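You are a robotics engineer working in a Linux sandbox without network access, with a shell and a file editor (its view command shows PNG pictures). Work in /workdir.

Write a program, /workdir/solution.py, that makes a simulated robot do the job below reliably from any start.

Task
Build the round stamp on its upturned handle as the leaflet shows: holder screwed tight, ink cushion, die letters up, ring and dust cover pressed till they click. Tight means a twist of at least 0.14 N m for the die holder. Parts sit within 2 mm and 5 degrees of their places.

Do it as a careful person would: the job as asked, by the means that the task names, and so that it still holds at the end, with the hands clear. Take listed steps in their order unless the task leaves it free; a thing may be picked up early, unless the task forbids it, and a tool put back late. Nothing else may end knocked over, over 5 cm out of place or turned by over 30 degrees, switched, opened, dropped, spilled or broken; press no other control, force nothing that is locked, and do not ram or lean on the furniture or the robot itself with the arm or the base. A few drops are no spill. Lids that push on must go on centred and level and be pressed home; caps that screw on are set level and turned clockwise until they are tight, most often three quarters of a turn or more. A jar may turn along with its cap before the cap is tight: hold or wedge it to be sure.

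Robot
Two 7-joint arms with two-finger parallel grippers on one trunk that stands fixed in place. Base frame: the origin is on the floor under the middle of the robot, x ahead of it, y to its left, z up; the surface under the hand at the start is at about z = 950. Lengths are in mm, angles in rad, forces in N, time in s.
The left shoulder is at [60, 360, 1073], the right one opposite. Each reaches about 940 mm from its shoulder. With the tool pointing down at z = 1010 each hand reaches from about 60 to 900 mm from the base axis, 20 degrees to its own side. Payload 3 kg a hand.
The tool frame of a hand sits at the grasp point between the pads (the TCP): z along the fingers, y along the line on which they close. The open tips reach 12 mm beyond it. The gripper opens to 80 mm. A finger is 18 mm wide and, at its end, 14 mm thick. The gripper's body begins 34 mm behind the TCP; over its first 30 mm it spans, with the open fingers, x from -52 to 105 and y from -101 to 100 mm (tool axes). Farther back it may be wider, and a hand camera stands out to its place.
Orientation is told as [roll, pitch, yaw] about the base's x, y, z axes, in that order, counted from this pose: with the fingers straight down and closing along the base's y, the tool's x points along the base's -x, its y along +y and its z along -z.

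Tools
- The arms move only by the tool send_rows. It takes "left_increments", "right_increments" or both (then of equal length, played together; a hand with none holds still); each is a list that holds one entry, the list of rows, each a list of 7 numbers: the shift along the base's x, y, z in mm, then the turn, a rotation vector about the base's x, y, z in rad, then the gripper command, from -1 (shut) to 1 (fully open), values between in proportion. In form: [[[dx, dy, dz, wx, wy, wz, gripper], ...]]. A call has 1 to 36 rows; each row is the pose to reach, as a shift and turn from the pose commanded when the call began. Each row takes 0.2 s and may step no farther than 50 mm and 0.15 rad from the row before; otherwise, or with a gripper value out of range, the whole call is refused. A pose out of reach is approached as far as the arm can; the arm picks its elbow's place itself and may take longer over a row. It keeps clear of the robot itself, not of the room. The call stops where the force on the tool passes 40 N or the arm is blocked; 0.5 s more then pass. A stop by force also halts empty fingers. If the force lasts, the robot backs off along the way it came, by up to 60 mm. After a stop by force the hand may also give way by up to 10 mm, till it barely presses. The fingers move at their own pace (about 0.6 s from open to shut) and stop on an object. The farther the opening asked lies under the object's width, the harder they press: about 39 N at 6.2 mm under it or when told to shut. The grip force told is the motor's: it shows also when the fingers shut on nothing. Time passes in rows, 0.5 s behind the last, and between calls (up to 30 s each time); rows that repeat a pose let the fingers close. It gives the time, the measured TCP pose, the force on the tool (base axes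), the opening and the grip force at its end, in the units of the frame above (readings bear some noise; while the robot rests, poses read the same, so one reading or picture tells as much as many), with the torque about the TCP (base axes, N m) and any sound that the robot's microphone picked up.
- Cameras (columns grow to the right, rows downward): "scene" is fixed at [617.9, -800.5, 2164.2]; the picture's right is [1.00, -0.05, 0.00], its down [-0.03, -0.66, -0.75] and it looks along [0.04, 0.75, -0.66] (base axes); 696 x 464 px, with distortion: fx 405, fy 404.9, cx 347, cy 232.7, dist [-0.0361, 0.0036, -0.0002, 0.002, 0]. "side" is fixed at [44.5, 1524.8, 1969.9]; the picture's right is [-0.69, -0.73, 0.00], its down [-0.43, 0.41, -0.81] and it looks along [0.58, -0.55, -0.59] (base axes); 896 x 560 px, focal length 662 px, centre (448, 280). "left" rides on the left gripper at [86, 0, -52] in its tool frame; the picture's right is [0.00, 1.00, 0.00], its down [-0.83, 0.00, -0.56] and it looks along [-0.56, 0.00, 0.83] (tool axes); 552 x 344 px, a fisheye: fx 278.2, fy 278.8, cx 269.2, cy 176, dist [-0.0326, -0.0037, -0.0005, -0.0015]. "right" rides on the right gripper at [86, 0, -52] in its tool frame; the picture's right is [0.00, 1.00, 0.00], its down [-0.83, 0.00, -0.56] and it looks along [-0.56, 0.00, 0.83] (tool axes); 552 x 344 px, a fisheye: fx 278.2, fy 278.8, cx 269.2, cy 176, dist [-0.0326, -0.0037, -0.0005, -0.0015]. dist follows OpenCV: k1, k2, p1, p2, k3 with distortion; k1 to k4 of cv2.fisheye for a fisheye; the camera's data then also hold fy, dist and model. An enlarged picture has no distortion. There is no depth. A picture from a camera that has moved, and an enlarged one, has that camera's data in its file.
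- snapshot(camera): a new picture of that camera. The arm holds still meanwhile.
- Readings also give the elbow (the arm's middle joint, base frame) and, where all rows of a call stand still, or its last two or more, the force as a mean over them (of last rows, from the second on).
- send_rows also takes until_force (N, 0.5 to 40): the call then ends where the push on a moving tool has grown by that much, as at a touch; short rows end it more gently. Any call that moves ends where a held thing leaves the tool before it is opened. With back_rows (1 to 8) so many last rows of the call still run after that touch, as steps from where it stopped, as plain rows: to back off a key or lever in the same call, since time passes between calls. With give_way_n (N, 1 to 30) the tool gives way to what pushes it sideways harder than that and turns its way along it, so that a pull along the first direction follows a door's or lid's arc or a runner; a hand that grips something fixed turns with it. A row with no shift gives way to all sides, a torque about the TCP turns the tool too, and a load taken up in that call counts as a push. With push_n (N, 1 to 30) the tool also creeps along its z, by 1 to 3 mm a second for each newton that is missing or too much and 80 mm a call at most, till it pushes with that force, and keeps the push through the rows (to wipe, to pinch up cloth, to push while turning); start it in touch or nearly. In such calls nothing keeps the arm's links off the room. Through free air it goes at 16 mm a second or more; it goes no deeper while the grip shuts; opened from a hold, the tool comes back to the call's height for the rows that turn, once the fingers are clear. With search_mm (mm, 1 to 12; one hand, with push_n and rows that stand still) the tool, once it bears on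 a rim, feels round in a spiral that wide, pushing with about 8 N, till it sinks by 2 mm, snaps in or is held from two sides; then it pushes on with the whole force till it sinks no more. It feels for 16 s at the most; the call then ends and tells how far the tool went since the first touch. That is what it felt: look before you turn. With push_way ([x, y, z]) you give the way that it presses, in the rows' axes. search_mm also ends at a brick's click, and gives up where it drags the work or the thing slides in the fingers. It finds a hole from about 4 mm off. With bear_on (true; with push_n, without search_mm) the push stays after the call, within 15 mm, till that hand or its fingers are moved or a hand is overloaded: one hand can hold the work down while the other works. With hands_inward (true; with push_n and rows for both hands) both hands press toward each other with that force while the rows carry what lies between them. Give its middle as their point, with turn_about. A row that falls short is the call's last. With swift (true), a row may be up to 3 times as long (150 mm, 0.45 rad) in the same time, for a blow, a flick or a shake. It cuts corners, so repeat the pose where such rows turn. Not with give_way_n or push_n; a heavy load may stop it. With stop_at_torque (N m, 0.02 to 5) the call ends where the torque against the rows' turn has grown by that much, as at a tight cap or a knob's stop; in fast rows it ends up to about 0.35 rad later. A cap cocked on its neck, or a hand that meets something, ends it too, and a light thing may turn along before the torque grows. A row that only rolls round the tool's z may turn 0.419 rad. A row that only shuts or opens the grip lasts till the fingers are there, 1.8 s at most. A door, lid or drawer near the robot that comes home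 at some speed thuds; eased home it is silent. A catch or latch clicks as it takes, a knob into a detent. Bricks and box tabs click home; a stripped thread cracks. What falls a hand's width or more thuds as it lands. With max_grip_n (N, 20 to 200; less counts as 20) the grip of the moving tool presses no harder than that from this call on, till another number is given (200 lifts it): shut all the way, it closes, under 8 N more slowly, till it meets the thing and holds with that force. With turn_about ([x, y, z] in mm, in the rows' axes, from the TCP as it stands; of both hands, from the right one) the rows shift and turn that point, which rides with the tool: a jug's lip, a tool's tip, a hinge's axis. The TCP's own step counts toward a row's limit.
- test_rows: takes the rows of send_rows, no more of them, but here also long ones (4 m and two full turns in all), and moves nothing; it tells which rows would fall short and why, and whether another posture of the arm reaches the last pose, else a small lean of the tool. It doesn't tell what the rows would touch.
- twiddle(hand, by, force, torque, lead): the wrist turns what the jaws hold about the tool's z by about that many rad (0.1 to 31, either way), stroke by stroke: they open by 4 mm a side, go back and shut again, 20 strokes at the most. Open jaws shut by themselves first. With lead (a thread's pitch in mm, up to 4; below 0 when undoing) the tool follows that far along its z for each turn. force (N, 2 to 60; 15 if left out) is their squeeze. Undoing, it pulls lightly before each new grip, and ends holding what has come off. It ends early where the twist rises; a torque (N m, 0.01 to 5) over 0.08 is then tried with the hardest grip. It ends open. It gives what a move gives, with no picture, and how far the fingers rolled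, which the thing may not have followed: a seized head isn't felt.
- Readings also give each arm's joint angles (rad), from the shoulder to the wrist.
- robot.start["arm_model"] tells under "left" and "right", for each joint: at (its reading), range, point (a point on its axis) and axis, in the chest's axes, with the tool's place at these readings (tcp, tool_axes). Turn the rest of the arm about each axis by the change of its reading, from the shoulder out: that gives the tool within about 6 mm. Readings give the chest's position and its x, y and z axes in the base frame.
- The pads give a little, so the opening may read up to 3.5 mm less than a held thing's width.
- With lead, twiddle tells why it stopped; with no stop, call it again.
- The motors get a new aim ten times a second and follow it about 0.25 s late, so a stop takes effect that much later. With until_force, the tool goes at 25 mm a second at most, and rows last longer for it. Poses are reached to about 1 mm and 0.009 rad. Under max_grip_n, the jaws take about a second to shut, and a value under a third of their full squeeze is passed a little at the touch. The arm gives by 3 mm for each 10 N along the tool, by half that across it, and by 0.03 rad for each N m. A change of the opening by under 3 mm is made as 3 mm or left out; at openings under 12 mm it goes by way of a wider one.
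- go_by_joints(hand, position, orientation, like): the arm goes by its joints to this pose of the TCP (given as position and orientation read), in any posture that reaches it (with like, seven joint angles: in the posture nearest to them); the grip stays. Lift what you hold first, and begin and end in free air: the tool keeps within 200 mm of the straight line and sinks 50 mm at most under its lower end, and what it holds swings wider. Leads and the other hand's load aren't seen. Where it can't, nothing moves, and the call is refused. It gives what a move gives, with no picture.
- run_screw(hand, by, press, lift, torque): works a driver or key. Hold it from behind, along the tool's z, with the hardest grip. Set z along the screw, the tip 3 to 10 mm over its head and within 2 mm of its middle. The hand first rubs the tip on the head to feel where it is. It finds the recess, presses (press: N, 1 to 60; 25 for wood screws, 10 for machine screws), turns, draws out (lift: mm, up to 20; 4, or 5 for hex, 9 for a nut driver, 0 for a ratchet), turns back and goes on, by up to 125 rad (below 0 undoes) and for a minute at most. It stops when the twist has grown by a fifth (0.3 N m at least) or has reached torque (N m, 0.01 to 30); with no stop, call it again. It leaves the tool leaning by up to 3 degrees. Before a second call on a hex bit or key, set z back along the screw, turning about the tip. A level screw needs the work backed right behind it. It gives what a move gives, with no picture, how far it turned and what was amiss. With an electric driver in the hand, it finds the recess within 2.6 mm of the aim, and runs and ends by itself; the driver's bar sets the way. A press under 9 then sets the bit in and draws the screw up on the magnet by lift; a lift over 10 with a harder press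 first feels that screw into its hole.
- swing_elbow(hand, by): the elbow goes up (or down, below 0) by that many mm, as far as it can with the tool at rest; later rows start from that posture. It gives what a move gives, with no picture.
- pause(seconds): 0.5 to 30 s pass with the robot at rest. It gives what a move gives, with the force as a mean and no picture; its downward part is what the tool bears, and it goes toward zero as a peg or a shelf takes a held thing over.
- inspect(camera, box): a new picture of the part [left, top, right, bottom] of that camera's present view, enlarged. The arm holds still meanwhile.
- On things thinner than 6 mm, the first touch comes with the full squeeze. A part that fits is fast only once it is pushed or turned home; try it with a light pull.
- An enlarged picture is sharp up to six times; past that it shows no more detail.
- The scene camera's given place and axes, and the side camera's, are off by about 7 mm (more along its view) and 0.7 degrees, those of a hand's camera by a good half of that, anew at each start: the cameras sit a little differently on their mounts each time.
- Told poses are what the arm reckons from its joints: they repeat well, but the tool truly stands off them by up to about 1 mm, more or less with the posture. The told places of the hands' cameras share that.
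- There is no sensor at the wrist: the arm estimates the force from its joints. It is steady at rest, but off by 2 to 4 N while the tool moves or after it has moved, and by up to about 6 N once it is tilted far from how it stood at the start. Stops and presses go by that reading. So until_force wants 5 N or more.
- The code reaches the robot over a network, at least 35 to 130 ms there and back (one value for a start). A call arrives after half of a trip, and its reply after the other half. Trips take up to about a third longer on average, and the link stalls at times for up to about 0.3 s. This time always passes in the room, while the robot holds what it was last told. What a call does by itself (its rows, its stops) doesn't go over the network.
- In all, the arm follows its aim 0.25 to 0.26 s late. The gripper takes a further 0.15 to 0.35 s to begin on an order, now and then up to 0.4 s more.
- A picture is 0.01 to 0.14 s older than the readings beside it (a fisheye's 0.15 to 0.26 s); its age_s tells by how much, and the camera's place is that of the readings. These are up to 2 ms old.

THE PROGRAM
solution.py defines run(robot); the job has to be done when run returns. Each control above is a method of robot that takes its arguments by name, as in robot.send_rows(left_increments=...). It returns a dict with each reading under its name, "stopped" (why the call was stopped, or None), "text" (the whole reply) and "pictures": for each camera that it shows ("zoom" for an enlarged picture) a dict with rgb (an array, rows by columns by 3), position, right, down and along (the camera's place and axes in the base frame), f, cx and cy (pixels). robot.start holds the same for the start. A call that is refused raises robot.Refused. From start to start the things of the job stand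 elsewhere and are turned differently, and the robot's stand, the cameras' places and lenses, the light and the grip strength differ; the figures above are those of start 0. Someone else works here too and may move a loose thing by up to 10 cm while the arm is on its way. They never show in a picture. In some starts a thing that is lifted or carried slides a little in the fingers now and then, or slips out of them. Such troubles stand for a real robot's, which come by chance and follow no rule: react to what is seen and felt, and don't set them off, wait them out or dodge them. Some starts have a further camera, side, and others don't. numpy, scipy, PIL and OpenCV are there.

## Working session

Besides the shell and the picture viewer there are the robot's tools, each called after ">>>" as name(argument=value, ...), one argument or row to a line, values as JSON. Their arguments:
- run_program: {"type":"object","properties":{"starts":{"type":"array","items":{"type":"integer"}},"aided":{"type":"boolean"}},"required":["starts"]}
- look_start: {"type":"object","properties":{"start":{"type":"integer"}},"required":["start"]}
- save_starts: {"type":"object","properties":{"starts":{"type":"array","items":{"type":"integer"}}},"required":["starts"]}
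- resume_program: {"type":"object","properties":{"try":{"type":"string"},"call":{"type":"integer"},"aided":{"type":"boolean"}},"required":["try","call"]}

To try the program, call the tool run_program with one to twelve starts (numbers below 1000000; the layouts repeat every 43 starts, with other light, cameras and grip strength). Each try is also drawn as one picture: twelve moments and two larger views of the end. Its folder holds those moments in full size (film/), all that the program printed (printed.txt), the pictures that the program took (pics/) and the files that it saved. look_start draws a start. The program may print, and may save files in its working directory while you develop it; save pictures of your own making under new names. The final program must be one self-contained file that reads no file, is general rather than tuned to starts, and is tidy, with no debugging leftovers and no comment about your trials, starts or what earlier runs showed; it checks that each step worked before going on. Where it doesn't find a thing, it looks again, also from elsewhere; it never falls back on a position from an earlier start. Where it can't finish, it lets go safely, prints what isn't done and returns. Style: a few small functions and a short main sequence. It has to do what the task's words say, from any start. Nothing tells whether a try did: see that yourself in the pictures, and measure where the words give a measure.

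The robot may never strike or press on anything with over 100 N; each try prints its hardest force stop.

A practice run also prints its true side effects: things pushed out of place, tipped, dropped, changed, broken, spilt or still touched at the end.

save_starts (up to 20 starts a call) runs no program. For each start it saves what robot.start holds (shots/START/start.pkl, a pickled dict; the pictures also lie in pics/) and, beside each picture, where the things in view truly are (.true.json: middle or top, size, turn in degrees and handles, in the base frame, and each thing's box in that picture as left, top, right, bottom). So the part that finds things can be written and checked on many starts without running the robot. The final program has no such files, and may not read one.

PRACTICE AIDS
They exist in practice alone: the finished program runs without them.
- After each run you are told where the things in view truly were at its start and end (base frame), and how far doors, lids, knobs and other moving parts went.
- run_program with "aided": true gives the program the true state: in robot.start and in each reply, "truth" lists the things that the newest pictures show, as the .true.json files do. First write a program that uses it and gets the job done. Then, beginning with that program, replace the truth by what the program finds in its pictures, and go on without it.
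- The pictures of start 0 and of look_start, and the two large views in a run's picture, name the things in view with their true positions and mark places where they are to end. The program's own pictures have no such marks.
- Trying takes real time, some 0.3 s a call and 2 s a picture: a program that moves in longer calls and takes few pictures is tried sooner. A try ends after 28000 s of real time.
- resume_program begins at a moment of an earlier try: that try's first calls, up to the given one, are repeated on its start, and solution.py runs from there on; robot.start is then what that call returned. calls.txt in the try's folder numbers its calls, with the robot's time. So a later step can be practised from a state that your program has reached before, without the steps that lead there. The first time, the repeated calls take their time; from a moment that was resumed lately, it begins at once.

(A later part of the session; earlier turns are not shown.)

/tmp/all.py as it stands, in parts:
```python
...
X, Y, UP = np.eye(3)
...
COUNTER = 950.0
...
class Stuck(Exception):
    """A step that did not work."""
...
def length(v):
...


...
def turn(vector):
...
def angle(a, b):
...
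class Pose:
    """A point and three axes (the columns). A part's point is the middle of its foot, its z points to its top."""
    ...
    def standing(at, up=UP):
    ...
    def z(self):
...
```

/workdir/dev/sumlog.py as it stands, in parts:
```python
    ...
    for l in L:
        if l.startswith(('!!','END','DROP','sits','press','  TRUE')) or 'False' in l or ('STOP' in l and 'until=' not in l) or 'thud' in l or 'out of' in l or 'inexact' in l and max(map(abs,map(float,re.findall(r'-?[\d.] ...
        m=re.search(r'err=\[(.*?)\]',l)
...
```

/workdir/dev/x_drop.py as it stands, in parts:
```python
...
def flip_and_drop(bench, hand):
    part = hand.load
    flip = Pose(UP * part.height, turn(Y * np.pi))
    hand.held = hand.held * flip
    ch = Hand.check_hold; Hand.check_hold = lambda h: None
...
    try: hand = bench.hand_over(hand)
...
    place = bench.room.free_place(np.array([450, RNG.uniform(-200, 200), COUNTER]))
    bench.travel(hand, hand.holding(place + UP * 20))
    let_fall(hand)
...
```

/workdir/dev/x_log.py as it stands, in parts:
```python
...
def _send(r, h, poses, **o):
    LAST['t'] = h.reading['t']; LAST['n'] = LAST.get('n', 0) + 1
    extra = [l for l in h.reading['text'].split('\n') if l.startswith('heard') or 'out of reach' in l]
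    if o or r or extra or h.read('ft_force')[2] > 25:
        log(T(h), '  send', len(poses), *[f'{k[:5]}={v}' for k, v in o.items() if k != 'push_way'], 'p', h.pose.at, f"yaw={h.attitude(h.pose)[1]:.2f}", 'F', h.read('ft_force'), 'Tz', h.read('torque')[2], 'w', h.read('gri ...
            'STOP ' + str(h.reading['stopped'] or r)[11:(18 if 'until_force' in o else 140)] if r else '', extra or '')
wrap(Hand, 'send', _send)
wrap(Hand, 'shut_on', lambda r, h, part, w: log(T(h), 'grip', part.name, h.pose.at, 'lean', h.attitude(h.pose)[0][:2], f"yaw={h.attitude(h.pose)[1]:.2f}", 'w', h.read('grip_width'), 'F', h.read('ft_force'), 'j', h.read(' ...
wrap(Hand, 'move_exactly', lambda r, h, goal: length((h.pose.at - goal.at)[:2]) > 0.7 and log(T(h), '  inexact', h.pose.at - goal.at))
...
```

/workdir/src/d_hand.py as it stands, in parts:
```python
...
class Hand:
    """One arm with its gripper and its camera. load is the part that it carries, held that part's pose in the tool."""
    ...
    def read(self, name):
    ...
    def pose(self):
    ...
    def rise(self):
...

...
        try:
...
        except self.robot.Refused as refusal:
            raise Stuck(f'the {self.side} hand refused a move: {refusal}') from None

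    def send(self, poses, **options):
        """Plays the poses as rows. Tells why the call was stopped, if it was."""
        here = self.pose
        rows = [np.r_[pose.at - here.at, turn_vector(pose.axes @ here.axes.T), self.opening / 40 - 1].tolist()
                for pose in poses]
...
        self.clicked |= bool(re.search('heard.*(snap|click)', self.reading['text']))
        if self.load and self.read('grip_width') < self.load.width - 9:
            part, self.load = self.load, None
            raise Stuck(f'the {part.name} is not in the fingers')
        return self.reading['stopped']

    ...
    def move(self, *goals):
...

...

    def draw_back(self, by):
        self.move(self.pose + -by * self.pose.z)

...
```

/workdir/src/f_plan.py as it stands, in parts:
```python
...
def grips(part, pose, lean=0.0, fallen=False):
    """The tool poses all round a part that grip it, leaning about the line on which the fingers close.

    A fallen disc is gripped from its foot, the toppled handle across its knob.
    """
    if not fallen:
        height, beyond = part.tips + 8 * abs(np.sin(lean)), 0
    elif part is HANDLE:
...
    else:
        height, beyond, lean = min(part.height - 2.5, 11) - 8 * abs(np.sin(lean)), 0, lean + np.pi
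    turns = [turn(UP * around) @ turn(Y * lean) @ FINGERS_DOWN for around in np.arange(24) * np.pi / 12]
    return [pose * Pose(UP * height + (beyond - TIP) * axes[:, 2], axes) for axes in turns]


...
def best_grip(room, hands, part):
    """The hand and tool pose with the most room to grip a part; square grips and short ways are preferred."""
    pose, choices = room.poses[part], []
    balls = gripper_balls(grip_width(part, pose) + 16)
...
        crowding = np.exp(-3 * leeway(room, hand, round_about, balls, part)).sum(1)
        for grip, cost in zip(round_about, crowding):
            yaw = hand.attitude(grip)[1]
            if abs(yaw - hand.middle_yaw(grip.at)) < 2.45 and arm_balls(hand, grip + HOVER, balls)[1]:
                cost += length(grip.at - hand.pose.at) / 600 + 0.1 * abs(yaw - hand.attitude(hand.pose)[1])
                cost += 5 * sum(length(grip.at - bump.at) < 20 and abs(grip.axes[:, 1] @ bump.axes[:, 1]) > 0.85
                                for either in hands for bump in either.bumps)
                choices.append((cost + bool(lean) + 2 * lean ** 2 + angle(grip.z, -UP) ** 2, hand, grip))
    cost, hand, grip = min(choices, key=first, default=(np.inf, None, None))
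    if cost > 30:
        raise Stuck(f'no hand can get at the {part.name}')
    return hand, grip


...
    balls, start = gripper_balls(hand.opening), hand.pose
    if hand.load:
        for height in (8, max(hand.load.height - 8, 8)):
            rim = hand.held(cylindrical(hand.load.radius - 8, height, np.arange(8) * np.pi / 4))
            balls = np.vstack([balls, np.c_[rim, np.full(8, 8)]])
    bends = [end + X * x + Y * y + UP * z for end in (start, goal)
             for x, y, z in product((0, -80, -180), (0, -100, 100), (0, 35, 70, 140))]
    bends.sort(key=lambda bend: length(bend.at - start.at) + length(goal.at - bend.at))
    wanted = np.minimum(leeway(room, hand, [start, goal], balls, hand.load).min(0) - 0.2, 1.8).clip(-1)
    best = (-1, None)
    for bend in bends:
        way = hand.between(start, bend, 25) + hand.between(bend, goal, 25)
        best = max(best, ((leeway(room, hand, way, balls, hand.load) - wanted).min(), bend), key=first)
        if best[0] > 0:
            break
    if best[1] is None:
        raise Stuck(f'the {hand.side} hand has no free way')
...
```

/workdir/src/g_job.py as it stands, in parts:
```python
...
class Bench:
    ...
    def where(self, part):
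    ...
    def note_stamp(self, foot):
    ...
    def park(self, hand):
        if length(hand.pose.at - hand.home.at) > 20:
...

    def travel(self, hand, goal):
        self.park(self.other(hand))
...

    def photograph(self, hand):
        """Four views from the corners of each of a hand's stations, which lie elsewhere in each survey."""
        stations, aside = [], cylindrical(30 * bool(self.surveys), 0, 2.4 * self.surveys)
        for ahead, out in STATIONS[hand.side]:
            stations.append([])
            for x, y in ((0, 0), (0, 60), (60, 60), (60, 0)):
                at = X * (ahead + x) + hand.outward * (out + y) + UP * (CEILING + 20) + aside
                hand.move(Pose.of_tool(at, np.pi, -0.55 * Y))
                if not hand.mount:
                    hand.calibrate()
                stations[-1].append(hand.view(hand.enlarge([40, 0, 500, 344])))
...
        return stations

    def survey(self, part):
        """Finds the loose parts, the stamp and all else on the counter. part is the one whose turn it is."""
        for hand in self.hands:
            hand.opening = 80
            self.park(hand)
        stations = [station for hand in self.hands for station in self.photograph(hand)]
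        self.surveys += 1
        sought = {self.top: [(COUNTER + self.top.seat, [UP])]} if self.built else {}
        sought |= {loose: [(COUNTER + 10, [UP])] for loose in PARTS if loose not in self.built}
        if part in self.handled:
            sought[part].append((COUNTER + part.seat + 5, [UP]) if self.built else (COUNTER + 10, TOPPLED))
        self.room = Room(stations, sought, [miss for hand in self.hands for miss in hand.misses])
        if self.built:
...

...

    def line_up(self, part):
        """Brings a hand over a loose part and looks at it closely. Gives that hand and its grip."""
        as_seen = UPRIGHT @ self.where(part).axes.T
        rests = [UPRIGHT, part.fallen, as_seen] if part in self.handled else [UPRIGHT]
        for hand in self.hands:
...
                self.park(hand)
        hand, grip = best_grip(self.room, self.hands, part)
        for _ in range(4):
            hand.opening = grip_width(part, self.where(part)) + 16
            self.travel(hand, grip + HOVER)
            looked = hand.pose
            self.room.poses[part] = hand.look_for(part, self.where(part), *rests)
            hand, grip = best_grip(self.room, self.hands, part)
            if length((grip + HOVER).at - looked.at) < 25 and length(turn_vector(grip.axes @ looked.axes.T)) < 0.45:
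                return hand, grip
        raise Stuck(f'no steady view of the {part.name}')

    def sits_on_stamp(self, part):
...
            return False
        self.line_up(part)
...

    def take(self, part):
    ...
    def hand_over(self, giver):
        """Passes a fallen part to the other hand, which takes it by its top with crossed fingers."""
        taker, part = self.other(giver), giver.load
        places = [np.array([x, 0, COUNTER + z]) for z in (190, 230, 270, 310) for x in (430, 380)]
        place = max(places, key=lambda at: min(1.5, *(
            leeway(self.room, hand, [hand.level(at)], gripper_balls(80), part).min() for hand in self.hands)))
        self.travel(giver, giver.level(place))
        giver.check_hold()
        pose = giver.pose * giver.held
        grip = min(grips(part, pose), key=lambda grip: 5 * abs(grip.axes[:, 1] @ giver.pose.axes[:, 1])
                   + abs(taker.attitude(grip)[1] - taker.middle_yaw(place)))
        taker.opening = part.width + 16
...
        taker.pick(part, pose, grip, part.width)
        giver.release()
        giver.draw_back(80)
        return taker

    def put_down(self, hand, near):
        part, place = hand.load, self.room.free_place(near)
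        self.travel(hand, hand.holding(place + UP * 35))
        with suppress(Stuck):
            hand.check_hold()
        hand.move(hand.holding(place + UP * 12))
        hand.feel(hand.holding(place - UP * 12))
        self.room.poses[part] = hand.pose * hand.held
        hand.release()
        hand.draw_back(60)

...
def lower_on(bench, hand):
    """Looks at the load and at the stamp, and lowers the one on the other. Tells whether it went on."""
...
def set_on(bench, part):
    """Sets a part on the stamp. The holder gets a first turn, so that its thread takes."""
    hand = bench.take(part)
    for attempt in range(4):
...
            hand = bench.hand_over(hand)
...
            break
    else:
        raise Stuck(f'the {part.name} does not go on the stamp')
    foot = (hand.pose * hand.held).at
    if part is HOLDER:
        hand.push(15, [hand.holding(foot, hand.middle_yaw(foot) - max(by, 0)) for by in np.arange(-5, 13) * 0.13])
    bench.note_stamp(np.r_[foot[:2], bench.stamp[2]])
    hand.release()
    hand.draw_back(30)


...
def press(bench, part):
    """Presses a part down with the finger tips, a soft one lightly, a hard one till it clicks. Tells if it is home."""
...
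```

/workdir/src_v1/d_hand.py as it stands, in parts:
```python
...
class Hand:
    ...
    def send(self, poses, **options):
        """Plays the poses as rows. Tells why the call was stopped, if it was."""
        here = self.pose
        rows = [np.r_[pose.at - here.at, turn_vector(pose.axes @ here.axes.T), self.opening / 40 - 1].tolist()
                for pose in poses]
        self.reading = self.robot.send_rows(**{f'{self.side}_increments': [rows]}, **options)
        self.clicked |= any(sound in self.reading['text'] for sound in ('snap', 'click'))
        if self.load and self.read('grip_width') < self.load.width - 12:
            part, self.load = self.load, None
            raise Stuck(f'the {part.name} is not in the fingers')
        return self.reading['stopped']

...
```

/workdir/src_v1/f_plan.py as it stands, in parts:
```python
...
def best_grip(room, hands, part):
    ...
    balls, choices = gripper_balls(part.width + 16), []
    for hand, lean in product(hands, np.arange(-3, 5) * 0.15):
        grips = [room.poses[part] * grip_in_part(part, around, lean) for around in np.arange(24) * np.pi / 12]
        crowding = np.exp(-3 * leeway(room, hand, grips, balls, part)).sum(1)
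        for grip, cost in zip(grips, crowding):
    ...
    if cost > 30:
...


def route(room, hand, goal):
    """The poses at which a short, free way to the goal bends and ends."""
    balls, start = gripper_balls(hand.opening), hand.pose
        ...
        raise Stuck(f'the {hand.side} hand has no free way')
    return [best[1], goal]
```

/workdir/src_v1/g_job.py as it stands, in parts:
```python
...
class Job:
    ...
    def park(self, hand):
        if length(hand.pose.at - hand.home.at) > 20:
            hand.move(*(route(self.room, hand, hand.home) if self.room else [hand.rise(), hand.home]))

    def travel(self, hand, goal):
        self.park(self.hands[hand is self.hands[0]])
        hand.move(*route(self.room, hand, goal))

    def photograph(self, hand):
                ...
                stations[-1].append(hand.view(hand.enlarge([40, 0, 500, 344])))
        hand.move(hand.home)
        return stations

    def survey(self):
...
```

```bash
cd /workdir && cat runs/038_start4/log.txt | cut -c1-200; echo; grep -A1 "home\|swng" runs/038_start6/log.txt | cut -c1-200
```

```text
r home [ 300. -400. 1285.] 0.9 [ 0.42 -0.99 -0.27  2.27 -0.23  1.84 -1.36] [-132. -470. 1313.] []
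l home [ 300.  400. 1284.] -0.9 [ 0.43 -0.99 -0.28  2.27 -0.24  1.84 -1.36] [-131.  473. 1312.] []
r far  [ 652. -188. 1079.] -0.8 [ 0.36  0.2  -0.08  1.78  0.02  1.16 -0.08] [ 198. -316. 1366.] []
r near [ 328.   53. 1080.] -0.0 [ 0.71 -0.18  0.27  2.24  0.05  1.07 -0.86] [  62. -329. 1398.] []
r far  [ 636. -158. 1080.] -1.9 [0.32 0.18 0.02 1.81 0.   1.15 1.07] [ 190. -315. 1369.] []
r near [ 363.    6. 1080.] -0.0 [ 0.7  -0.23  0.17  2.3   0.05  1.07 -0.85] [  57. -344. 1399.] []
r far  [ 695.  -89. 1080.] -0.8 [ 0.44  0.45 -0.05  1.42  0.02  1.28 -0.05] [ 253. -273. 1321.] []
r near [ 353.   35. 1081.] 0.0 [ 0.67 -0.18  0.25  2.24  0.05  1.07 -0.86] [  64. -330. 1398.] []
r home [ 300. -400. 1284.] 0.9 [ 0.46 -1.   -0.29  2.27 -0.25  1.84 -1.34] [-129. -480. 1310.] []
r far  [ 641.    8. 1080.] -1.0 [ 0.52  0.44  0.05  1.44 -0.02  1.26  0.14] [ 239. -252. 1324.] []
r near [ 363.  -36. 1080.] 0.0 [ 0.67 -0.32  0.14  2.39  0.05  1.07 -0.86] [  35. -365. 1399.] []
r far  [ 695.  -27. 1080.] 1.8 [ 0.45  0.56  0.05  1.25 -0.03  1.33 -2.65] [ 272. -254. 1298.] []
r near [ 373.   58. 1080.] -0.0 [ 0.74 -0.09  0.18  2.15  0.01  1.08 -0.83] [  90. -313. 1395.] []
r far  [ 691.  -90. 1080.] 1.9 [ 0.43  0.43 -0.04  1.45  0.02  1.26 -2.71] [ 250. -276. 1325.] []
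r near [ 346.  -40. 1080.] -0.0 [ 0.68 -0.37  0.15  2.43  0.07  1.08 -0.87] [  23. -374. 1397.] []
r home [ 300. -400. 1285.] 0.9 [ 0.45 -1.   -0.28  2.27 -0.25  1.84 -1.35] [-130. -478. 1311.] []
r stat [ 440. -100. 1270.] 1.7 [ 0.99 -0.57 -0.21  2.25 -0.56  1.1  -2.18] [  18. -456. 1382.] []
r stat [ 660. -120. 1270.] 1.9 [ 0.99 -0.02 -0.55  1.76 -0.29  0.91 -2.59] [ 131. -331. 1390.] []
r home [ 300. -400. 1285.] 0.9 [ 0.47 -1.   -0.29  2.26 -0.26  1.85 -1.33] [-127. -483. 1311.] []
r far  [ 653.   13. 1080.] 0.5 [ 0.69  0.49 -0.17  1.37  0.09  1.29 -1.32] [ 239. -231. 1314.] []
r near [ 392.   33. 1080.] -0.0 [ 0.88 -0.11 -0.01  2.17 -0.    1.08 -0.81] [  92. -323. 1396.] []
r far  [ 724.   30. 1080.] -1.8 [ 0.66  0.91 -0.31  0.67  0.24  1.58  0.86] [ 312. -198. 1204.] []
r near [ 379.   -4. 1080.] -0.0 [ 0.94 -0.21 -0.1   2.28 -0.02  1.07 -0.8 ] [  74. -354. 1399.] []
r far  [ 676. -165. 1080.] 1.4 [ 0.68  0.32 -0.43  1.66  0.14  1.2  -2.27] [ 214. -280. 1350.] []
r near [ 387.  -28. 1080.] -0.0 [ 0.93 -0.26 -0.13  2.33 -0.04  1.06 -0.79] [  68. -367. 1399.] []
r home [ 300. -400. 1284.] 0.9 [ 0.69 -1.06 -0.37  2.25 -0.34  1.9  -1.19] [-104. -536. 1294.] []
r far  [ 652.  -83. 1080.] 1.3 [ 1.05  0.41 -0.74  1.61  0.29  1.24 -2.27] [ 198. -229. 1338.] []
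r near [ 408.  -42. 1080.] 0.0 [ 1.42 -0.29 -0.64  2.3  -0.2   1.08 -0.67] [ 104. -396. 1395.] []
r far  [ 683. -149. 1079.] -1.2 [ 1.02  0.47 -0.86  1.57  0.37  1.27  0.19] [ 214. -229. 1330.] []
r near [ 335.   36. 1081.] -0.0 [ 1.54 -0.24 -0.55  2.27 -0.13  1.07 -0.71] [ 103. -368. 1397.] []
r far  [ 574. -165. 1080.] -0.1 [ 1.24  0.   -0.87  2.04 -0.    1.1  -0.71] [ 137. -330. 1389.] []
r near [ 422.   45. 1080.] -0.0 [ 1.42 -0.03 -0.57  2.07 -0.02  1.09 -0.81] [ 113. -306. 1391.] []
r home [ 300. -400. 1285.] 0.9 [ 1.05 -1.2  -0.46  2.22 -0.47  2.04 -0.93] [ -41. -610. 1258.] []
r stat [ 440. -100. 1270.] 1.7 [ 1.77 -0.8  -0.68  2.19 -0.99  1.44 -1.89] [ 147. -529. 1339.] []
r stat [ 660. -120. 1270.] 1.9 [ 2.18 -0.59 -1.36  1.7  -1.01  1.23 -2.22] [ 219. -448. 1345.] []
r home [ 300. -400. 1285.] 0.9 [ 1.01 -1.18 -0.45  2.23 -0.46  2.01 -0.95] [ -51. -603. 1261.] []
r far  [ 610.   38. 1080.] 1.3 [ 2.85 -1.01 -1.64  1.43 -1.01  1.59 -1.67] [ 343. -358. 1235.] []
r near [ 394.   26. 1080.] 0.0 [ 2.41 -0.76 -1.3   2.13 -0.75  1.33 -0.26] [ 263. -435. 1317.] []
r far  [ 611.  -12. 1080.] 1.9 [ 2.7  -1.06 -1.53  1.54 -1.06  1.62 -2.12] [ 343. -402. 1230.] []
r near [ 393.   37. 1080.] -0.0 [ 2.46 -0.75 -1.33  2.11 -0.75  1.33 -0.26] [ 267. -426. 1317.] []
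r far  [ 588.  -76. 1081.] 0.4 [ 2.42 -0.85 -1.55  1.79 -0.86  1.44 -0.64] [ 291. -453. 1284.] []
r near [ 426.  -10. 1080.] 0.0 [ 2.31 -0.78 -1.29  2.14 -0.76  1.34 -0.26] [ 256. -459. 1315.] []
r home [ 300. -400. 1285.] 0.9 [ 1.48 -1.4  -0.47  2.18 -0.61  2.25 -0.58] [  71. -661. 1198.] []

r home [ 301. -400. 1285.] 0.9 [ 0.54 -1.02 -0.32  2.26 -0.28  1.86 -1.28] [-123. -499. 1305.] []
l home [ 300.  400. 1285.] -0.9 [ 0.24 -0.95 -0.19  2.27 -0.16  1.81 -1.49] [-141.  425. 1322.] []
r far  [ 652. -188. 1080.] -0.7 [ 0.5   0.21 -0.23  1.78  0.05  1.16 -0.11] [ 195. -308. 1366.] []
--
r home [ 299. -400. 1285.] 0.9 [ 0.58 -1.03 -0.34  2.26 -0.3   1.87 -1.25] [-118. -511. 1302.] []
r swng [ 299. -400. 1285.] 0.9 [ 0.07 -0.94 -0.11  2.28 -0.1   1.79 -1.59] [-145. -382. 1326.] ['right hand out of reach, approached as far as the arm can: row 1']
r far  [ 642.    7. 1080.] -1.0 [ 0.19  0.48  0.47  1.44 -0.22  1.27  0.26] [ 259. -283. 1320.] []
--
r home [ 300. -400. 1285.] 0.9 [ 0.07 -0.93 -0.12  2.28 -0.1   1.79 -1.59] [-144. -384. 1327.] []
r swng [ 300. -400. 1285.] 0.9 [ 0.07 -0.93 -0.12  2.28 -0.1   1.79 -1.59] [-143. -384. 1327.] ['right hand out of reach, approached as far as the arm can: row 1']
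r stat [ 440. -100. 1270.] 1.7 [ 0.56 -0.56  0.12  2.26 -0.31  1.02 -2.36] [ -29. -404. 1384.] []
--
r home [ 300. -400. 1285.] 0.9 [ 0.08 -0.93 -0.12  2.27 -0.1   1.8  -1.58] [-144. -387. 1327.] []
r swng [ 300. -400. 1285.] 0.9 [ 0.08 -0.93 -0.12  2.27 -0.1   1.8  -1.58] [-144. -387. 1327.] ['right hand out of reach, approached as far as the arm can: row 1']
r far  [ 652.   12. 1080.] 0.4 [ 0.38  0.5   0.24  1.37 -0.12  1.3  -1.2 ] [ 258. -260. 1313.] []
--
r home [ 300. -400. 1286.] 0.9 [ 0.29 -0.96 -0.22  2.27 -0.18  1.81 -1.46] [-140. -438. 1319.] []
r swng [ 300. -400. 1286.] 0.9 [ 0.07 -0.94 -0.12  2.28 -0.09  1.79 -1.59] [-144. -385. 1326.] ['right hand out of reach, approached as far as the arm can: row 1']
r far  [ 652.  -83. 1080.] 1.3 [ 0.4   0.32  0.05  1.61 -0.02  1.22 -2.09] [ 223. -288. 1347.] []
--
r home [ 300. -400. 1285.] 0.9 [ 0.36 -0.98 -0.24  2.27 -0.21  1.83 -1.41] [-137. -454. 1316.] []
r swng [ 300. -400. 1285.] 0.9 [ 0.23 -0.95 -0.19  2.27 -0.16  1.81 -1.49] [-142. -423. 1322.] ['right hand out of reach, approached as far as the arm can: row 1']
r stat [ 440. -100. 1270.] 1.7 [ 0.74 -0.56 -0.01  2.26 -0.42  1.04 -2.28] [ -11. -426. 1385.] []
--
r home [ 300. -400. 1284.] 0.9 [ 0.25 -0.96 -0.2   2.27 -0.16  1.81 -1.48] [-141. -428. 1321.] []
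r swng [ 299. -399. 1284.] 0.9 [ 0.04 -0.93 -0.1   2.28 -0.08  1.79 -1.61] [-144. -377. 1327.] ['right hand out of reach, approached as far as the arm can: row 1']
r far  [ 610.   38. 1080.] 1.3 [ 0.46  0.41  0.2   1.49 -0.08  1.25 -2.11] [ 232. -256. 1330.] []
--
r home [ 300. -400. 1285.] 0.9 [ 0.37 -0.98 -0.25  2.27 -0.21  1.82 -1.4 ] [-136. -457. 1315.] []
r swng [ 300. -400. 1285.] 0.9 [ 0.24 -0.96 -0.19  2.28 -0.16  1.81 -1.48] [-142. -424. 1321.] ['right hand out of reach, approached as far as the arm can: row 1']
```

```bash
cd /workdir && python3 - <<'EOF'
def sub(f,a,b):
    s=open(f).read(); assert s.count(a)==1,(f,a,s.count(a)); open(f,'w').write(s.replace(a,b))
sub('src/d_hand.py','''    def send(self, poses, **options):
''','''    def command(self, control, **arguments):
        try:
            self.reading = control(**arguments)
        except self.robot.Refused as refusal:
            raise Stuck(f'the {self.side} hand refused a move: {refusal}') from None

    def send(self, poses, **options):
''')
sub('src/d_hand.py','''        try:
            self.reading = self.robot.send_rows(**{f'{self.side}_increments': [rows]}, **options)
        except self.robot.Refused as refusal:
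            raise Stuck(f'the {self.side} hand refused a move: {refusal}') from None
''','''        self.command(self.robot.send_rows, **{f'{self.side}_increments': [rows]}, **options)
''')
sub('src/d_hand.py','''    def draw_back(self, by):
''','''    def go_home(self, *bends):
        """Parks the hand and raises its elbow, which wanders outward over many moves."""
        self.move(*bends, self.home)
        self.command(self.robot.swing_elbow, hand=self.side, by=300)

    def draw_back(self, by):
''')
sub('src/g_job.py','''            hand.move(*(route(self.room, hand, hand.home) if self.room else [hand.rise(), hand.home]))
''','''            hand.go_home(free_bend(self.room, hand, hand.home) if self.room else hand.rise())
''')
sub('src/g_job.py','''        hand.move(*route(self.room, hand, goal))
''','''        hand.move(free_bend(self.room, hand, goal), goal)
''')
sub('src/g_job.py','''        taker.move(*route(self.room, taker, grip + -100 * grip.z), grip + -33 * grip.z)
''','''        ready = grip + -100 * grip.z
        taker.move(free_bend(self.room, taker, ready), ready, grip + -33 * grip.z)
''')
sub('src/f_plan.py','''def route(room, hand, goal):
    """The poses at which a short, free way to the goal bends and ends."""''','''def free_bend(room, hand, goal):
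    """The pose at which a short, free way to the goal bends."""''')
sub('src/f_plan.py','''    return [best[1], goal]
''','''    return best[1]
''')
sub('src/g_job.py','''        hand.move(hand.home)
        return stations
''','''        hand.go_home()
        return stations
''')
sub('src/g_job.py','''            seen = [pose.at for its, pose in self.room.poses.items()
                    if its in (self.top, part) and pose.at[2] > COUNTER + its.seat - 15]
            foot = min(seen, key=lambda at: length((at - self.stamp)[:2]), default=self.stamp)
            self.note_stamp(np.r_[foot[:2], COUNTER])
''','''            self.relocate_stamp(part)

    def relocate_stamp(self, part):
        """Takes the place on which the stamp's top, its last known place and a part that lies that high agree best."""
        top, fallen = ([pose.at[:2] for its, pose in self.room.poses.items()
                        if its is which and pose.at[2] > COUNTER + its.seat - 15] for which in (self.top, part))
        places = np.array(top + [self.stamp[:2]] + fallen)
        self.note_stamp(np.r_[max(places, key=lambda place: sum(length(places - place) < 35)), COUNTER])
''')
sub('src/g_job.py','''        """Whether a hard part sits level and low on the stamp."""
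        if length((self.where(part).at - self.stamp - UP * part.seat) / [10, 10, 20]) > 1:
            return False
        self.line_up(part)
        return angle(self.where(part).z, UP) < 0.08 and self.where(part).at[2] < self.stamp[2] + part.lands + 2.5
''','''        """Whether a hard part sits level and low on the stamp. It is looked for there if it was seen nowhere else."""
        landed = self.stamp + UP * part.lands
        if length((self.room.poses.setdefault(part, Pose.standing(landed)).at - landed) / [10, 10, 20]) > 1:
            return False
        self.line_up(part)
        return angle(self.where(part).z, UP) < 0.08 and self.where(part).at[2] < landed[2] + 2.5
''')
sub('src/g_job.py','''    if part.soft and angle(hand.held.z, -UP) > 0.12:
        raise Stuck(f'the {part.name} sits askew in the fingers')
''','')
sub('src/g_job.py','''    if not any(lower_on(bench, hand) for _ in range(3)):
        raise Stuck(f'the {part.name} does not go on the stamp')
''','''    for attempt in range(4):
        if part.clear and attempt == 2:  # its two ends look alike, so it may be upside down
            hand.held *= Pose(UP * part.height, turn(Y * np.pi))
            hand = bench.hand_over(hand)
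        if lower_on(bench, hand):
            break
    else:
        raise Stuck(f'the {part.name} does not go on the stamp')
''')
sub('src/g_job.py','''    if part.soft and part in bench.handled and press(bench, part):
        return
    if part.soft or not bench.sits_on_stamp(part):
        set_on(bench, part)
''','''    with suppress(Stuck):
        if part in bench.handled and part.soft and press(bench, part):
            return
    if part not in bench.handled or part.soft or not bench.sits_on_stamp(part):
        set_on(bench, part)
''')
sub('src/g_job.py','''        hand, grip = best_grip(self.room, self.hands, part)
        for _ in range(4):
''','''        for hand in self.hands:
            if abs(hand.read('joint angles')[2]) > 0.5:  # the upper arm has twisted
                self.park(hand)
        hand, grip = best_grip(self.room, self.hands, part)
        for _ in range(4):
''')
sub('src/f_plan.py',"height, beyond, lean = 8, 9, lean - np.pi / 2","height, beyond, lean = 8, 9, -lean - np.pi / 2")
sub('src/f_plan.py','''    for hand, lean in product(hands, np.arange(-3, 5) * 0.15):
        round_about = grips(part, pose, lean, pose.z[2] < 0.5)
''','''    fallen = pose.z[2] < 0.5  # then it leans only the way that leaves room for the other hand
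    for hand, lean in product(hands, np.arange(0 if fallen else -3, 5) * 0.15):
        round_about = grips(part, pose, lean, fallen)
''')
sub('dev/x_drop.py','''    try: hand = bench.hand_over(hand)
    finally: Hand.check_hold = ch
''','''    w = part.width; part.width = 2 * part.radius
    try: hand = bench.hand_over(hand)
    finally: Hand.check_hold = ch; part.width = w
''')
sub('dev/x_log.py',"'F', h.read('ft_force'), r or ''))","'F', h.read('ft_force'), 'j', h.read('joint angles')[:3], r or ''))")
sub('dev/x_log.py',"if l.startswith(('heard', 'out of'))]","if l.startswith('heard') or 'out of reach' in l]")
EOF
python3 dev/build.py dev/x_log.py dev/x_drop.py
```

```text
1260 lines
```

>>> run_program(
  starts=[8,9,14,11],
  aided=true,
)

```text
start 8: the program ran to its end; ended at 1499 s after 808 calls; force stops 4, the hardest at 41 N; side effects: none; picture: runs/039_start8/film.png
truly, at the start (base frame, mm): stamp handle middle [629.0, 213.0, 982.0], turned -94.0 degrees; ink cushion middle [581.0, -2.0, 973.0], turned -95.0 degrees; rubber die middle [574.0, -81.0, 974.0], turned -95.0 degrees; die holder middle [592.0, 131.0, 968.0], turned -148.0 degrees; retaining ring middle [677.0, 106.0, 966.0], turned 109.0 degrees; dust cover middle [653.0, -116.0, 968.0], turned -146.0 degrees; ink pad middle [470.0, -130.0, 957.0], turned -90.0 degrees; round stamp leaflet middle [680.0, 507.0, 1083.0], turned -81.0 degrees; copia fiel stamp middle [458.0, 0.0, 980.0], turned -90.0 degrees; invoice book middle [478.0, 300.0, 954.0], turned -90.0 degrees; stamp parts board middle [621.0, -5.0, 960.0], turned -95.0 degrees; tape dispenser roll middle [790.0, -224.0, 1022.0], turned to 0.0 degrees (shut 0.0, open 360.0); tape dispenser middle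 [745.0, -221.0, 989.0], turned -94.0 degrees; order book middle [478.0, 500.0, 954.0], turned -90.0 degrees; red jar lid middle [916.0, 284.0, 1124.0], turned -90.0 degrees; pagado stamp middle [458.0, 100.0, 980.0], turned -90.0 degrees
truly, at the end (base frame, mm): stamp handle middle [357.0, -26.0, 982.0], turned 53.0 degrees; ink cushion middle [357.0, -26.0, 1021.0], turned -157.0 degrees; rubber die middle [357.0, -26.0, 1028.0], turned -92.0 degrees; die holder middle [357.0, -26.0, 1016.0], turned 15.0 degrees; retaining ring middle [357.0, -26.0, 1024.0], turned 56.0 degrees; dust cover middle [357.0, -26.0, 1029.0], turned 157.0 degrees; invoice book middle [478.0, 300.0, 954.0], turned -90.0 degrees; order book middle [478.0, 500.0, 954.0], turned -90.0 degrees
truly, parts that move: tape dispenser roll turns from 0 (shut) to 360 (open) degrees: 0 at the start, 0 to 0 on the way, 0 at the end
105 the handle is not in the fingers; looking again
240 the die holder is not in the fingers; looking again
442 the fingers do not come to rest on the flange of the die holder; looking again
822 the ink cushion is not in the fingers; looking again
988 the rubber die is not in the fingers; looking again
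1139 the retaining ring is not in the fingers; looking again
1345 the dust cover is not in the fingers; looking again

start 9: the program ran to its end; ended at 1249 s after 687 calls; force stops 0; side effects: none; picture: runs/039_start9/film.png
truly, at the start (base frame, mm): stamp handle middle [718.0, 211.0, 982.0], turned -81.0 degrees; ink cushion middle [675.0, 0.0, 973.0], turned -90.0 degrees; rubber die middle [675.0, -80.0, 974.0], turned -90.0 degrees; die holder middle [753.0, -9.0, 971.0], turned -36.0 degrees; retaining ring middle [803.0, 99.0, 965.0], turned 55.0 degrees; dust cover middle [742.0, -112.0, 968.0], turned 108.0 degrees; ink pad middle [570.0, -130.0, 957.0], turned -90.0 degrees; copia fiel stamp middle [558.0, 0.0, 980.0], turned -90.0 degrees; invoice book middle [578.0, 300.0, 954.0], turned -90.0 degrees; pagado stamp middle [558.0, 100.0, 980.0], turned -90.0 degrees; stamp parts board middle [715.0, 0.0, 960.0], turned -90.0 degrees; order book middle [578.0, 500.0, 954.0], turned -90.0 degrees; round stamp leaflet middle [778.0, 569.0, 1083.0], turned -92.0 degrees; tape dispenser middle [845.0, -221.0, 989.0], turned -94.0 degrees; tape dispenser roll middle [890.0, -224.0, 1022.0], turned to 0.0 degrees (shut 0.0, open 360.0)
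truly, at the end (base frame, mm): stamp handle middle [410.0, 30.0, 982.0], turned -122.0 degrees; ink cushion middle [410.0, 31.0, 1021.0], turned -75.0 degrees; rubber die middle [410.0, 30.0, 1028.0], turned -135.0 degrees; die holder middle [410.0, 30.0, 1016.0], turned 126.0 degrees; retaining ring middle [410.0, 30.0, 1024.0], turned -104.0 degrees; dust cover middle [410.0, 30.0, 1029.0], turned 41.0 degrees; invoice book middle [578.0, 300.0, 954.0], turned -90.0 degrees; order book middle [578.0, 500.0, 954.0], turned -90.0 degrees
truly, parts that move: tape dispenser roll turns from 0 (shut) to 360 (open) degrees: 0 at the start, 0 to 0 on the way, 0 at the end
100 the handle is not in the fingers; looking again
231 the die holder is not in the fingers; looking again
387 the fingers do not come to rest on the flange of the die holder; looking again
675 the ink cushion is not in the fingers; looking again
788 the rubber die is not in the fingers; looking again
951 the retaining ring is not in the fingers; looking again
1127 the dust cover is not in the fingers; looking again

start 14: the program ran to its end; ended at 1212 s after 666 calls; force stops 0; side effects: none; picture: runs/039_start14/film.png
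truly, at the start (base frame, mm): stamp handle middle [626.0, 121.0, 982.0], turned -121.0 degrees; ink cushion middle [625.0, -100.0, 973.0], turned -90.0 degrees; rubber die middle [625.0, -180.0, 974.0], turned -90.0 degrees; die holder middle [571.0, 13.0, 969.0], turned 0.0 degrees; retaining ring middle [753.0, -113.0, 966.0], turned -10.0 degrees; dust cover middle [713.0, 27.0, 966.0], turned 11.0 degrees; invoice book middle [528.0, 200.0, 954.0], turned -90.0 degrees; pagado stamp middle [508.0, 0.0, 980.0], turned -90.0 degrees; order book middle [528.0, 400.0, 954.0], turned -90.0 degrees; ink pad middle [520.0, -230.0, 957.0], turned -90.0 degrees; copia fiel stamp middle [508.0, -100.0, 980.0], turned -90.0 degrees; round stamp leaflet middle [733.0, 428.0, 1083.0], turned -90.0 degrees; stamp parts board middle [665.0, -100.0, 960.0], turned -90.0 degrees; tape dispenser roll middle [840.0, -324.0, 1022.0], turned to 0.0 degrees (shut 0.0, open 360.0); tape dispenser middle [796.0, -320.0, 989.0], turned -94.0 degrees
truly, at the end (base frame, mm): stamp handle middle [372.0, -34.0, 982.0], turned -126.0 degrees; ink cushion middle [372.0, -34.0, 1021.0], turned -39.0 degrees; rubber die middle [373.0, -34.0, 1028.0], turned -176.0 degrees; die holder middle [372.0, -34.0, 1016.0], turned -31.0 degrees; retaining ring middle [372.0, -34.0, 1024.0], turned -83.0 degrees; dust cover middle [372.0, -34.0, 1029.0], turned 12.0 degrees; order book middle [528.0, 400.0, 954.0], turned -90.0 degrees; ink pad middle [520.0, -230.0, 957.0], turned -90.0 degrees; invoice book middle [528.0, 200.0, 954.0], turned -90.0 degrees; bank card middle [525.0, 600.0, 951.0], turned -98.0 degrees
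truly, parts that move: tape dispenser roll turns from 0 (shut) to 360 (open) degrees: 0 at the start, 0 to 0 on the way, 0 at the end
125 the die holder is not in the fingers; looking again
348 the fingers do not come to rest on the flange of the die holder; looking again
628 the ink cushion is not in the fingers; looking again
747 the rubber die is not in the fingers; looking again
857 the retaining ring is not in the fingers; looking again
1038 the dust cover is not in the fingers; looking again

start 11: the program ran to its end; ended at 1482 s after 767 calls; force stops 0; side effects: none; picture: runs/039_start11/film.png
truly, at the start (base frame, mm): stamp handle middle [723.0, 136.0, 982.0], turned -118.0 degrees; ink cushion middle [683.0, -105.0, 973.0], turned -95.0 degrees; rubber die middle [676.0, -184.0, 974.0], turned -95.0 degrees; die holder middle [800.0, -78.0, 971.0], turned -112.0 degrees; retaining ring middle [803.0, -230.0, 963.0], turned 6.0 degrees; dust cover middle [797.0, -153.0, 968.0], turned 180.0 degrees; invoice book middle [578.0, 200.0, 954.0], turned -90.0 degrees; ink pad middle [570.0, -230.0, 957.0], turned -90.0 degrees; round stamp leaflet middle [779.0, 423.0, 1083.0], turned -103.0 degrees; order book middle [578.0, 400.0, 954.0], turned -90.0 degrees; copia fiel stamp middle [558.0, -100.0, 980.0], turned -90.0 degrees; stamp parts board middle [723.0, -108.0, 960.0], turned -95.0 degrees; pagado stamp middle [558.0, 0.0, 980.0], turned -90.0 degrees; tape dispenser roll middle [890.0, -324.0, 1022.0], turned to 0.0 degrees (shut 0.0, open 360.0); tape dispenser middle [846.0, -320.0, 989.0], turned -94.0 degrees; red jar lid middle [1015.0, 184.0, 1124.0], turned -90.0 degrees
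truly, at the end (base frame, mm): stamp handle middle [410.0, -36.0, 982.0], turned -3.0 degrees; ink cushion middle [409.0, -35.0, 1021.0], turned -82.0 degrees; rubber die middle [410.0, -35.0, 1028.0], turned -176.0 degrees; die holder middle [410.0, -36.0, 1016.0], turned 31.0 degrees; retaining ring middle [410.0, -36.0, 1024.0], turned 105.0 degrees; dust cover middle [410.0, -36.0, 1029.0], turned 123.0 degrees; order book middle [578.0, 400.0, 954.0], turned -90.0 degrees
truly, parts that move: tape dispenser roll turns from 0 (shut) to 360 (open) degrees: 0 at the start, 0 to 0 on the way, 0 at the end
110 the handle is not in the fingers; looking again
246 the die holder is not in the fingers; looking again
477 the fingers do not come to rest on the flange of the die holder; looking again
762 the ink cushion is not in the fingers; looking again
913 the rubber die is not in the fingers; looking again
1018 the fingers did not get a proper hold of the rubber die; looking again
1205 the retaining ring is not in the fingers; looking again
1384 the dust cover is not in the fingers; looking again
```

```bash
cd /workdir; sed -i "s/if l.startswith(('!!','END'/if 'not in the fingers' in l and 'send' in l: continue\n        if l.startswith(('!!','END'/" dev/sumlog.py; python3 dev/sumlog.py runs/039_start* | grep -v "not in the fingers; look\|^sits.*False" | cut -c1-190
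```

```text
===== runs/039_start11
rel ['34.0', '33.0'] snaps 2 strokes 9
DROP handle
  TRUE handle=[413 151 982]/0
DROP die holder off 26.4
  TRUE handle=[394 -55 982]/0 holder=[390  58 962]/180
!! the fingers do not come to rest on the flange of the die holder; looking again
  TRUE handle=[398 -47 982]/0 holder=[ 398  -47 1018]/0
sits die holder True
DROP ink cushion off 15.7
  TRUE handle=[409 -41 982]/0 cushion=[ 409  -24 1032]/0
DROP flip rubber die
  TRUE handle=[409 -37 982]/0 die=[ 409 -244  954]/180
press rubber die False
!! the fingers did not get a proper hold of the rubber die; looking again
  TRUE handle=[409 -37 982]/0 die=[ 462 -250  954]/180
press rubber die False
DROP retaining ring off 12.5
  TRUE handle=[409 -37 982]/0 ring=[442 103 957]/180
DROP dust cover off 0.4
  TRUE handle=[409 -36 982]/0 cover=[ 410  -36 1030]/0
sits dust cover True
END rss 284 cpu 339
214.4 handle  739.5 die holder  862.3 ink cushion  1169.8 rubber die  1360.1 retaining ring  1477.5 dust cover 
===== runs/039_start14
rel ['95.0', '95.0'] snaps 2 strokes 10
 108.6 l #22 look die holder share [0.82] at=[572.7   11.4  957.41] d=[-1.67 -3.54  1.92] tilt=15.2 err=[-1.53 -1.6   0.23] ttilt=16
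DROP flip die holder
 126.8 l   send 5 p [ 430.2    0.4 1140.4] yaw=-1.58 F [-1.8  0.6 -0.9] Tz 0.24 w 58.8  ['heard: thud']
  TRUE handle=[351 -52 982]/0 holder=[433 -65 962]/0
!! the fingers do not come to rest on the flange of the die holder; looking again
  TRUE handle=[357 -43 982]/0 holder=[ 357  -43 1017]/0
sits die holder True
DROP ink cushion off 16.2
  TRUE handle=[372 -37 982]/0 cushion=[ 372  -20 1032]/0
DROP rubber die off 4.3
  TRUE handle=[372 -34 982]/0 die=[ 372  -34 1028]/0
DROP retaining ring off 2.0
  TRUE handle=[372 -34 982]/0 ring=[ 372  -31 1032]/19
DROP flip dust cover
  TRUE handle=[372 -35 982]/0 cover=[374 173 959]/180
1130.6 l #154 hold dust cover share [0.6] off=[-0.26  0.11  0.33] z=[ 0.  0. -1.] w=52.5 err=[-0.53 -1.59  0.17] ttilt=180 
1140.2 l lower False (71.5, array([-0.01,  0.34, 95.98]))
1151.2 l lower False (71.5, array([-0.18,  0.37, 95.66]))
END rss 286 cpu 268
105.5 handle  604.5 die holder  724.1 ink cushion  834.4 rubber die  986.3 retaining ring  1206.5 dust cover 
===== runs/039_start8
rel ['322.0', '322.0', '322.0', '322.0', '322.0'] snaps 2 strokes 10
  84.0 l #19 look handle share [0.82] at=[629.43 214.59 950.23] d=[-0.22  2.22  1.77] tilt=0.0 err=[0.43 1.59 0.23] ttilt=0
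DROP handle
  TRUE handle=[320 145 982]/0
DROP die holder off 2.8
  TRUE handle=[317 -48 982]/0 holder=[ 317  -48 1021]/0
sits die holder True
!! the fingers do not come to rest on the flange of the die holder; looking again
  TRUE handle=[322 -38 982]/0 holder=[ 322  -38 1018]/0
sits die holder True
 695.1 r   send 4 p [ 341.   -28.5 1028.4] yaw=3.28 F [-0.1  0.7  3.8] Tz 0.09 w 42.7 STOP row 4 (right hand): the force on the tool passed its limit at 40 N (the readings are from after the
 695.1 r wring False handle [341.0, -28.0, 982.0] 12.0 holder [341.0, -28.0, 1016.0] -26.0 rel 322.0
 718.8 r   send 4 p [ 345.1  -27.6 1028.3] yaw=2.51 F [1.5 0.6 1. ] Tz -0.06 w 42.7 STOP row 4 (right hand): the force on the tool passed its limit at 40 N (the readings are from after the s
 718.8 r wring False handle [345.0, -27.0, 982.0] -77.0 holder [345.0, -27.0, 1016.0] -115.0 rel 322.0
 741.5 r   send 4 p [ 349.7  -26.6 1028.5] yaw=2.91 F [ 0.3  0.1 -0.2] Tz 0.26 w 42.7 STOP row 4 (right hand): the force on the tool passed its limit at 41 N (the readings are from after the
 741.5 r wring False handle [349.0, -26.0, 982.0] -143.0 holder [349.0, -26.0, 1016.0] 179.0 rel 322.0
 764.9 r   send 4 p [ 353.5  -26.5 1028.3] yaw=2.76 F [ 1.4 -0.3  2.2] Tz 0.13 w 42.7 STOP row 3 (right hand): the force on the tool passed its limit at 40 N (the readings are from after the
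 764.9 r wring False handle [353.0, -26.0, 982.0] 142.0 holder [353.0, -26.0, 1016.0] 104.0 rel 322.0
DROP ink cushion off 7.0
  TRUE handle=[356 -27 982]/0 cushion=[ 357  -14 1032]/0
press ink cushion False
DROP rubber die off 34.4
 985.4 r   send 3 p [ 352.7    7.  1056.2] yaw=1.66 F [2.7 0.2 1.4] Tz 0.12 w 42.7  ['heard: thud']
  TRUE handle=[356 -26 982]/0 die=[340  22 954]/0
press rubber die False
1120.2 l #141 look retaining ring share [0.91] at=[677.53 107.58 959.07] d=[-0.14  1.92  1.27] tilt=0.0 err=[0.53 1.58 0.47] ttilt=0
DROP retaining ring off 9.2
  TRUE handle=[356 -26 982]/0 ring=[ 274 -201  957]/180
DROP flip dust cover
  TRUE handle=[356 -26 982]/0 cover=[ 397 -301  959]/180
END rss 287 cpu 330
209.8 handle  798.8 die holder  957.3 ink cushion  1111.2 rubber die  1293.8 retaining ring  1493.5 dust cover 
===== runs/039_start9
rel ['248.0', '248.0'] snaps 2 strokes 6
DROP handle
  TRUE handle=[411 -97 982]/0
DROP die holder off 11.1
  TRUE handle=[399  42 982]/0 holder=[353 192 962]/180
!! the fingers do not come to rest on the flange of the die holder; looking again
  TRUE handle=[399  42 982]/0 holder=[ 399   42 1021]/0
sits die holder True
DROP ink cushion off 4.2
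  TRUE handle=[410  30 982]/0 cushion=[ 410   31 1021]/0
DROP rubber die off 12.5
  TRUE handle=[410  30 982]/0 die=[ 409   42 1033]/0
press rubber die False
DROP retaining ring off 32.4
  TRUE handle=[410  30 982]/0 ring=[407 -49 957]/180
DROP dust cover off 11.9
  TRUE handle=[410  30 982]/0 cover=[393 247 959]/0
END rss 283 cpu 328
200.3 handle  647.1 die holder  761.7 ink cushion  927.9 rubber die  1097.1 retaining ring  1244.3 dust cover 
```

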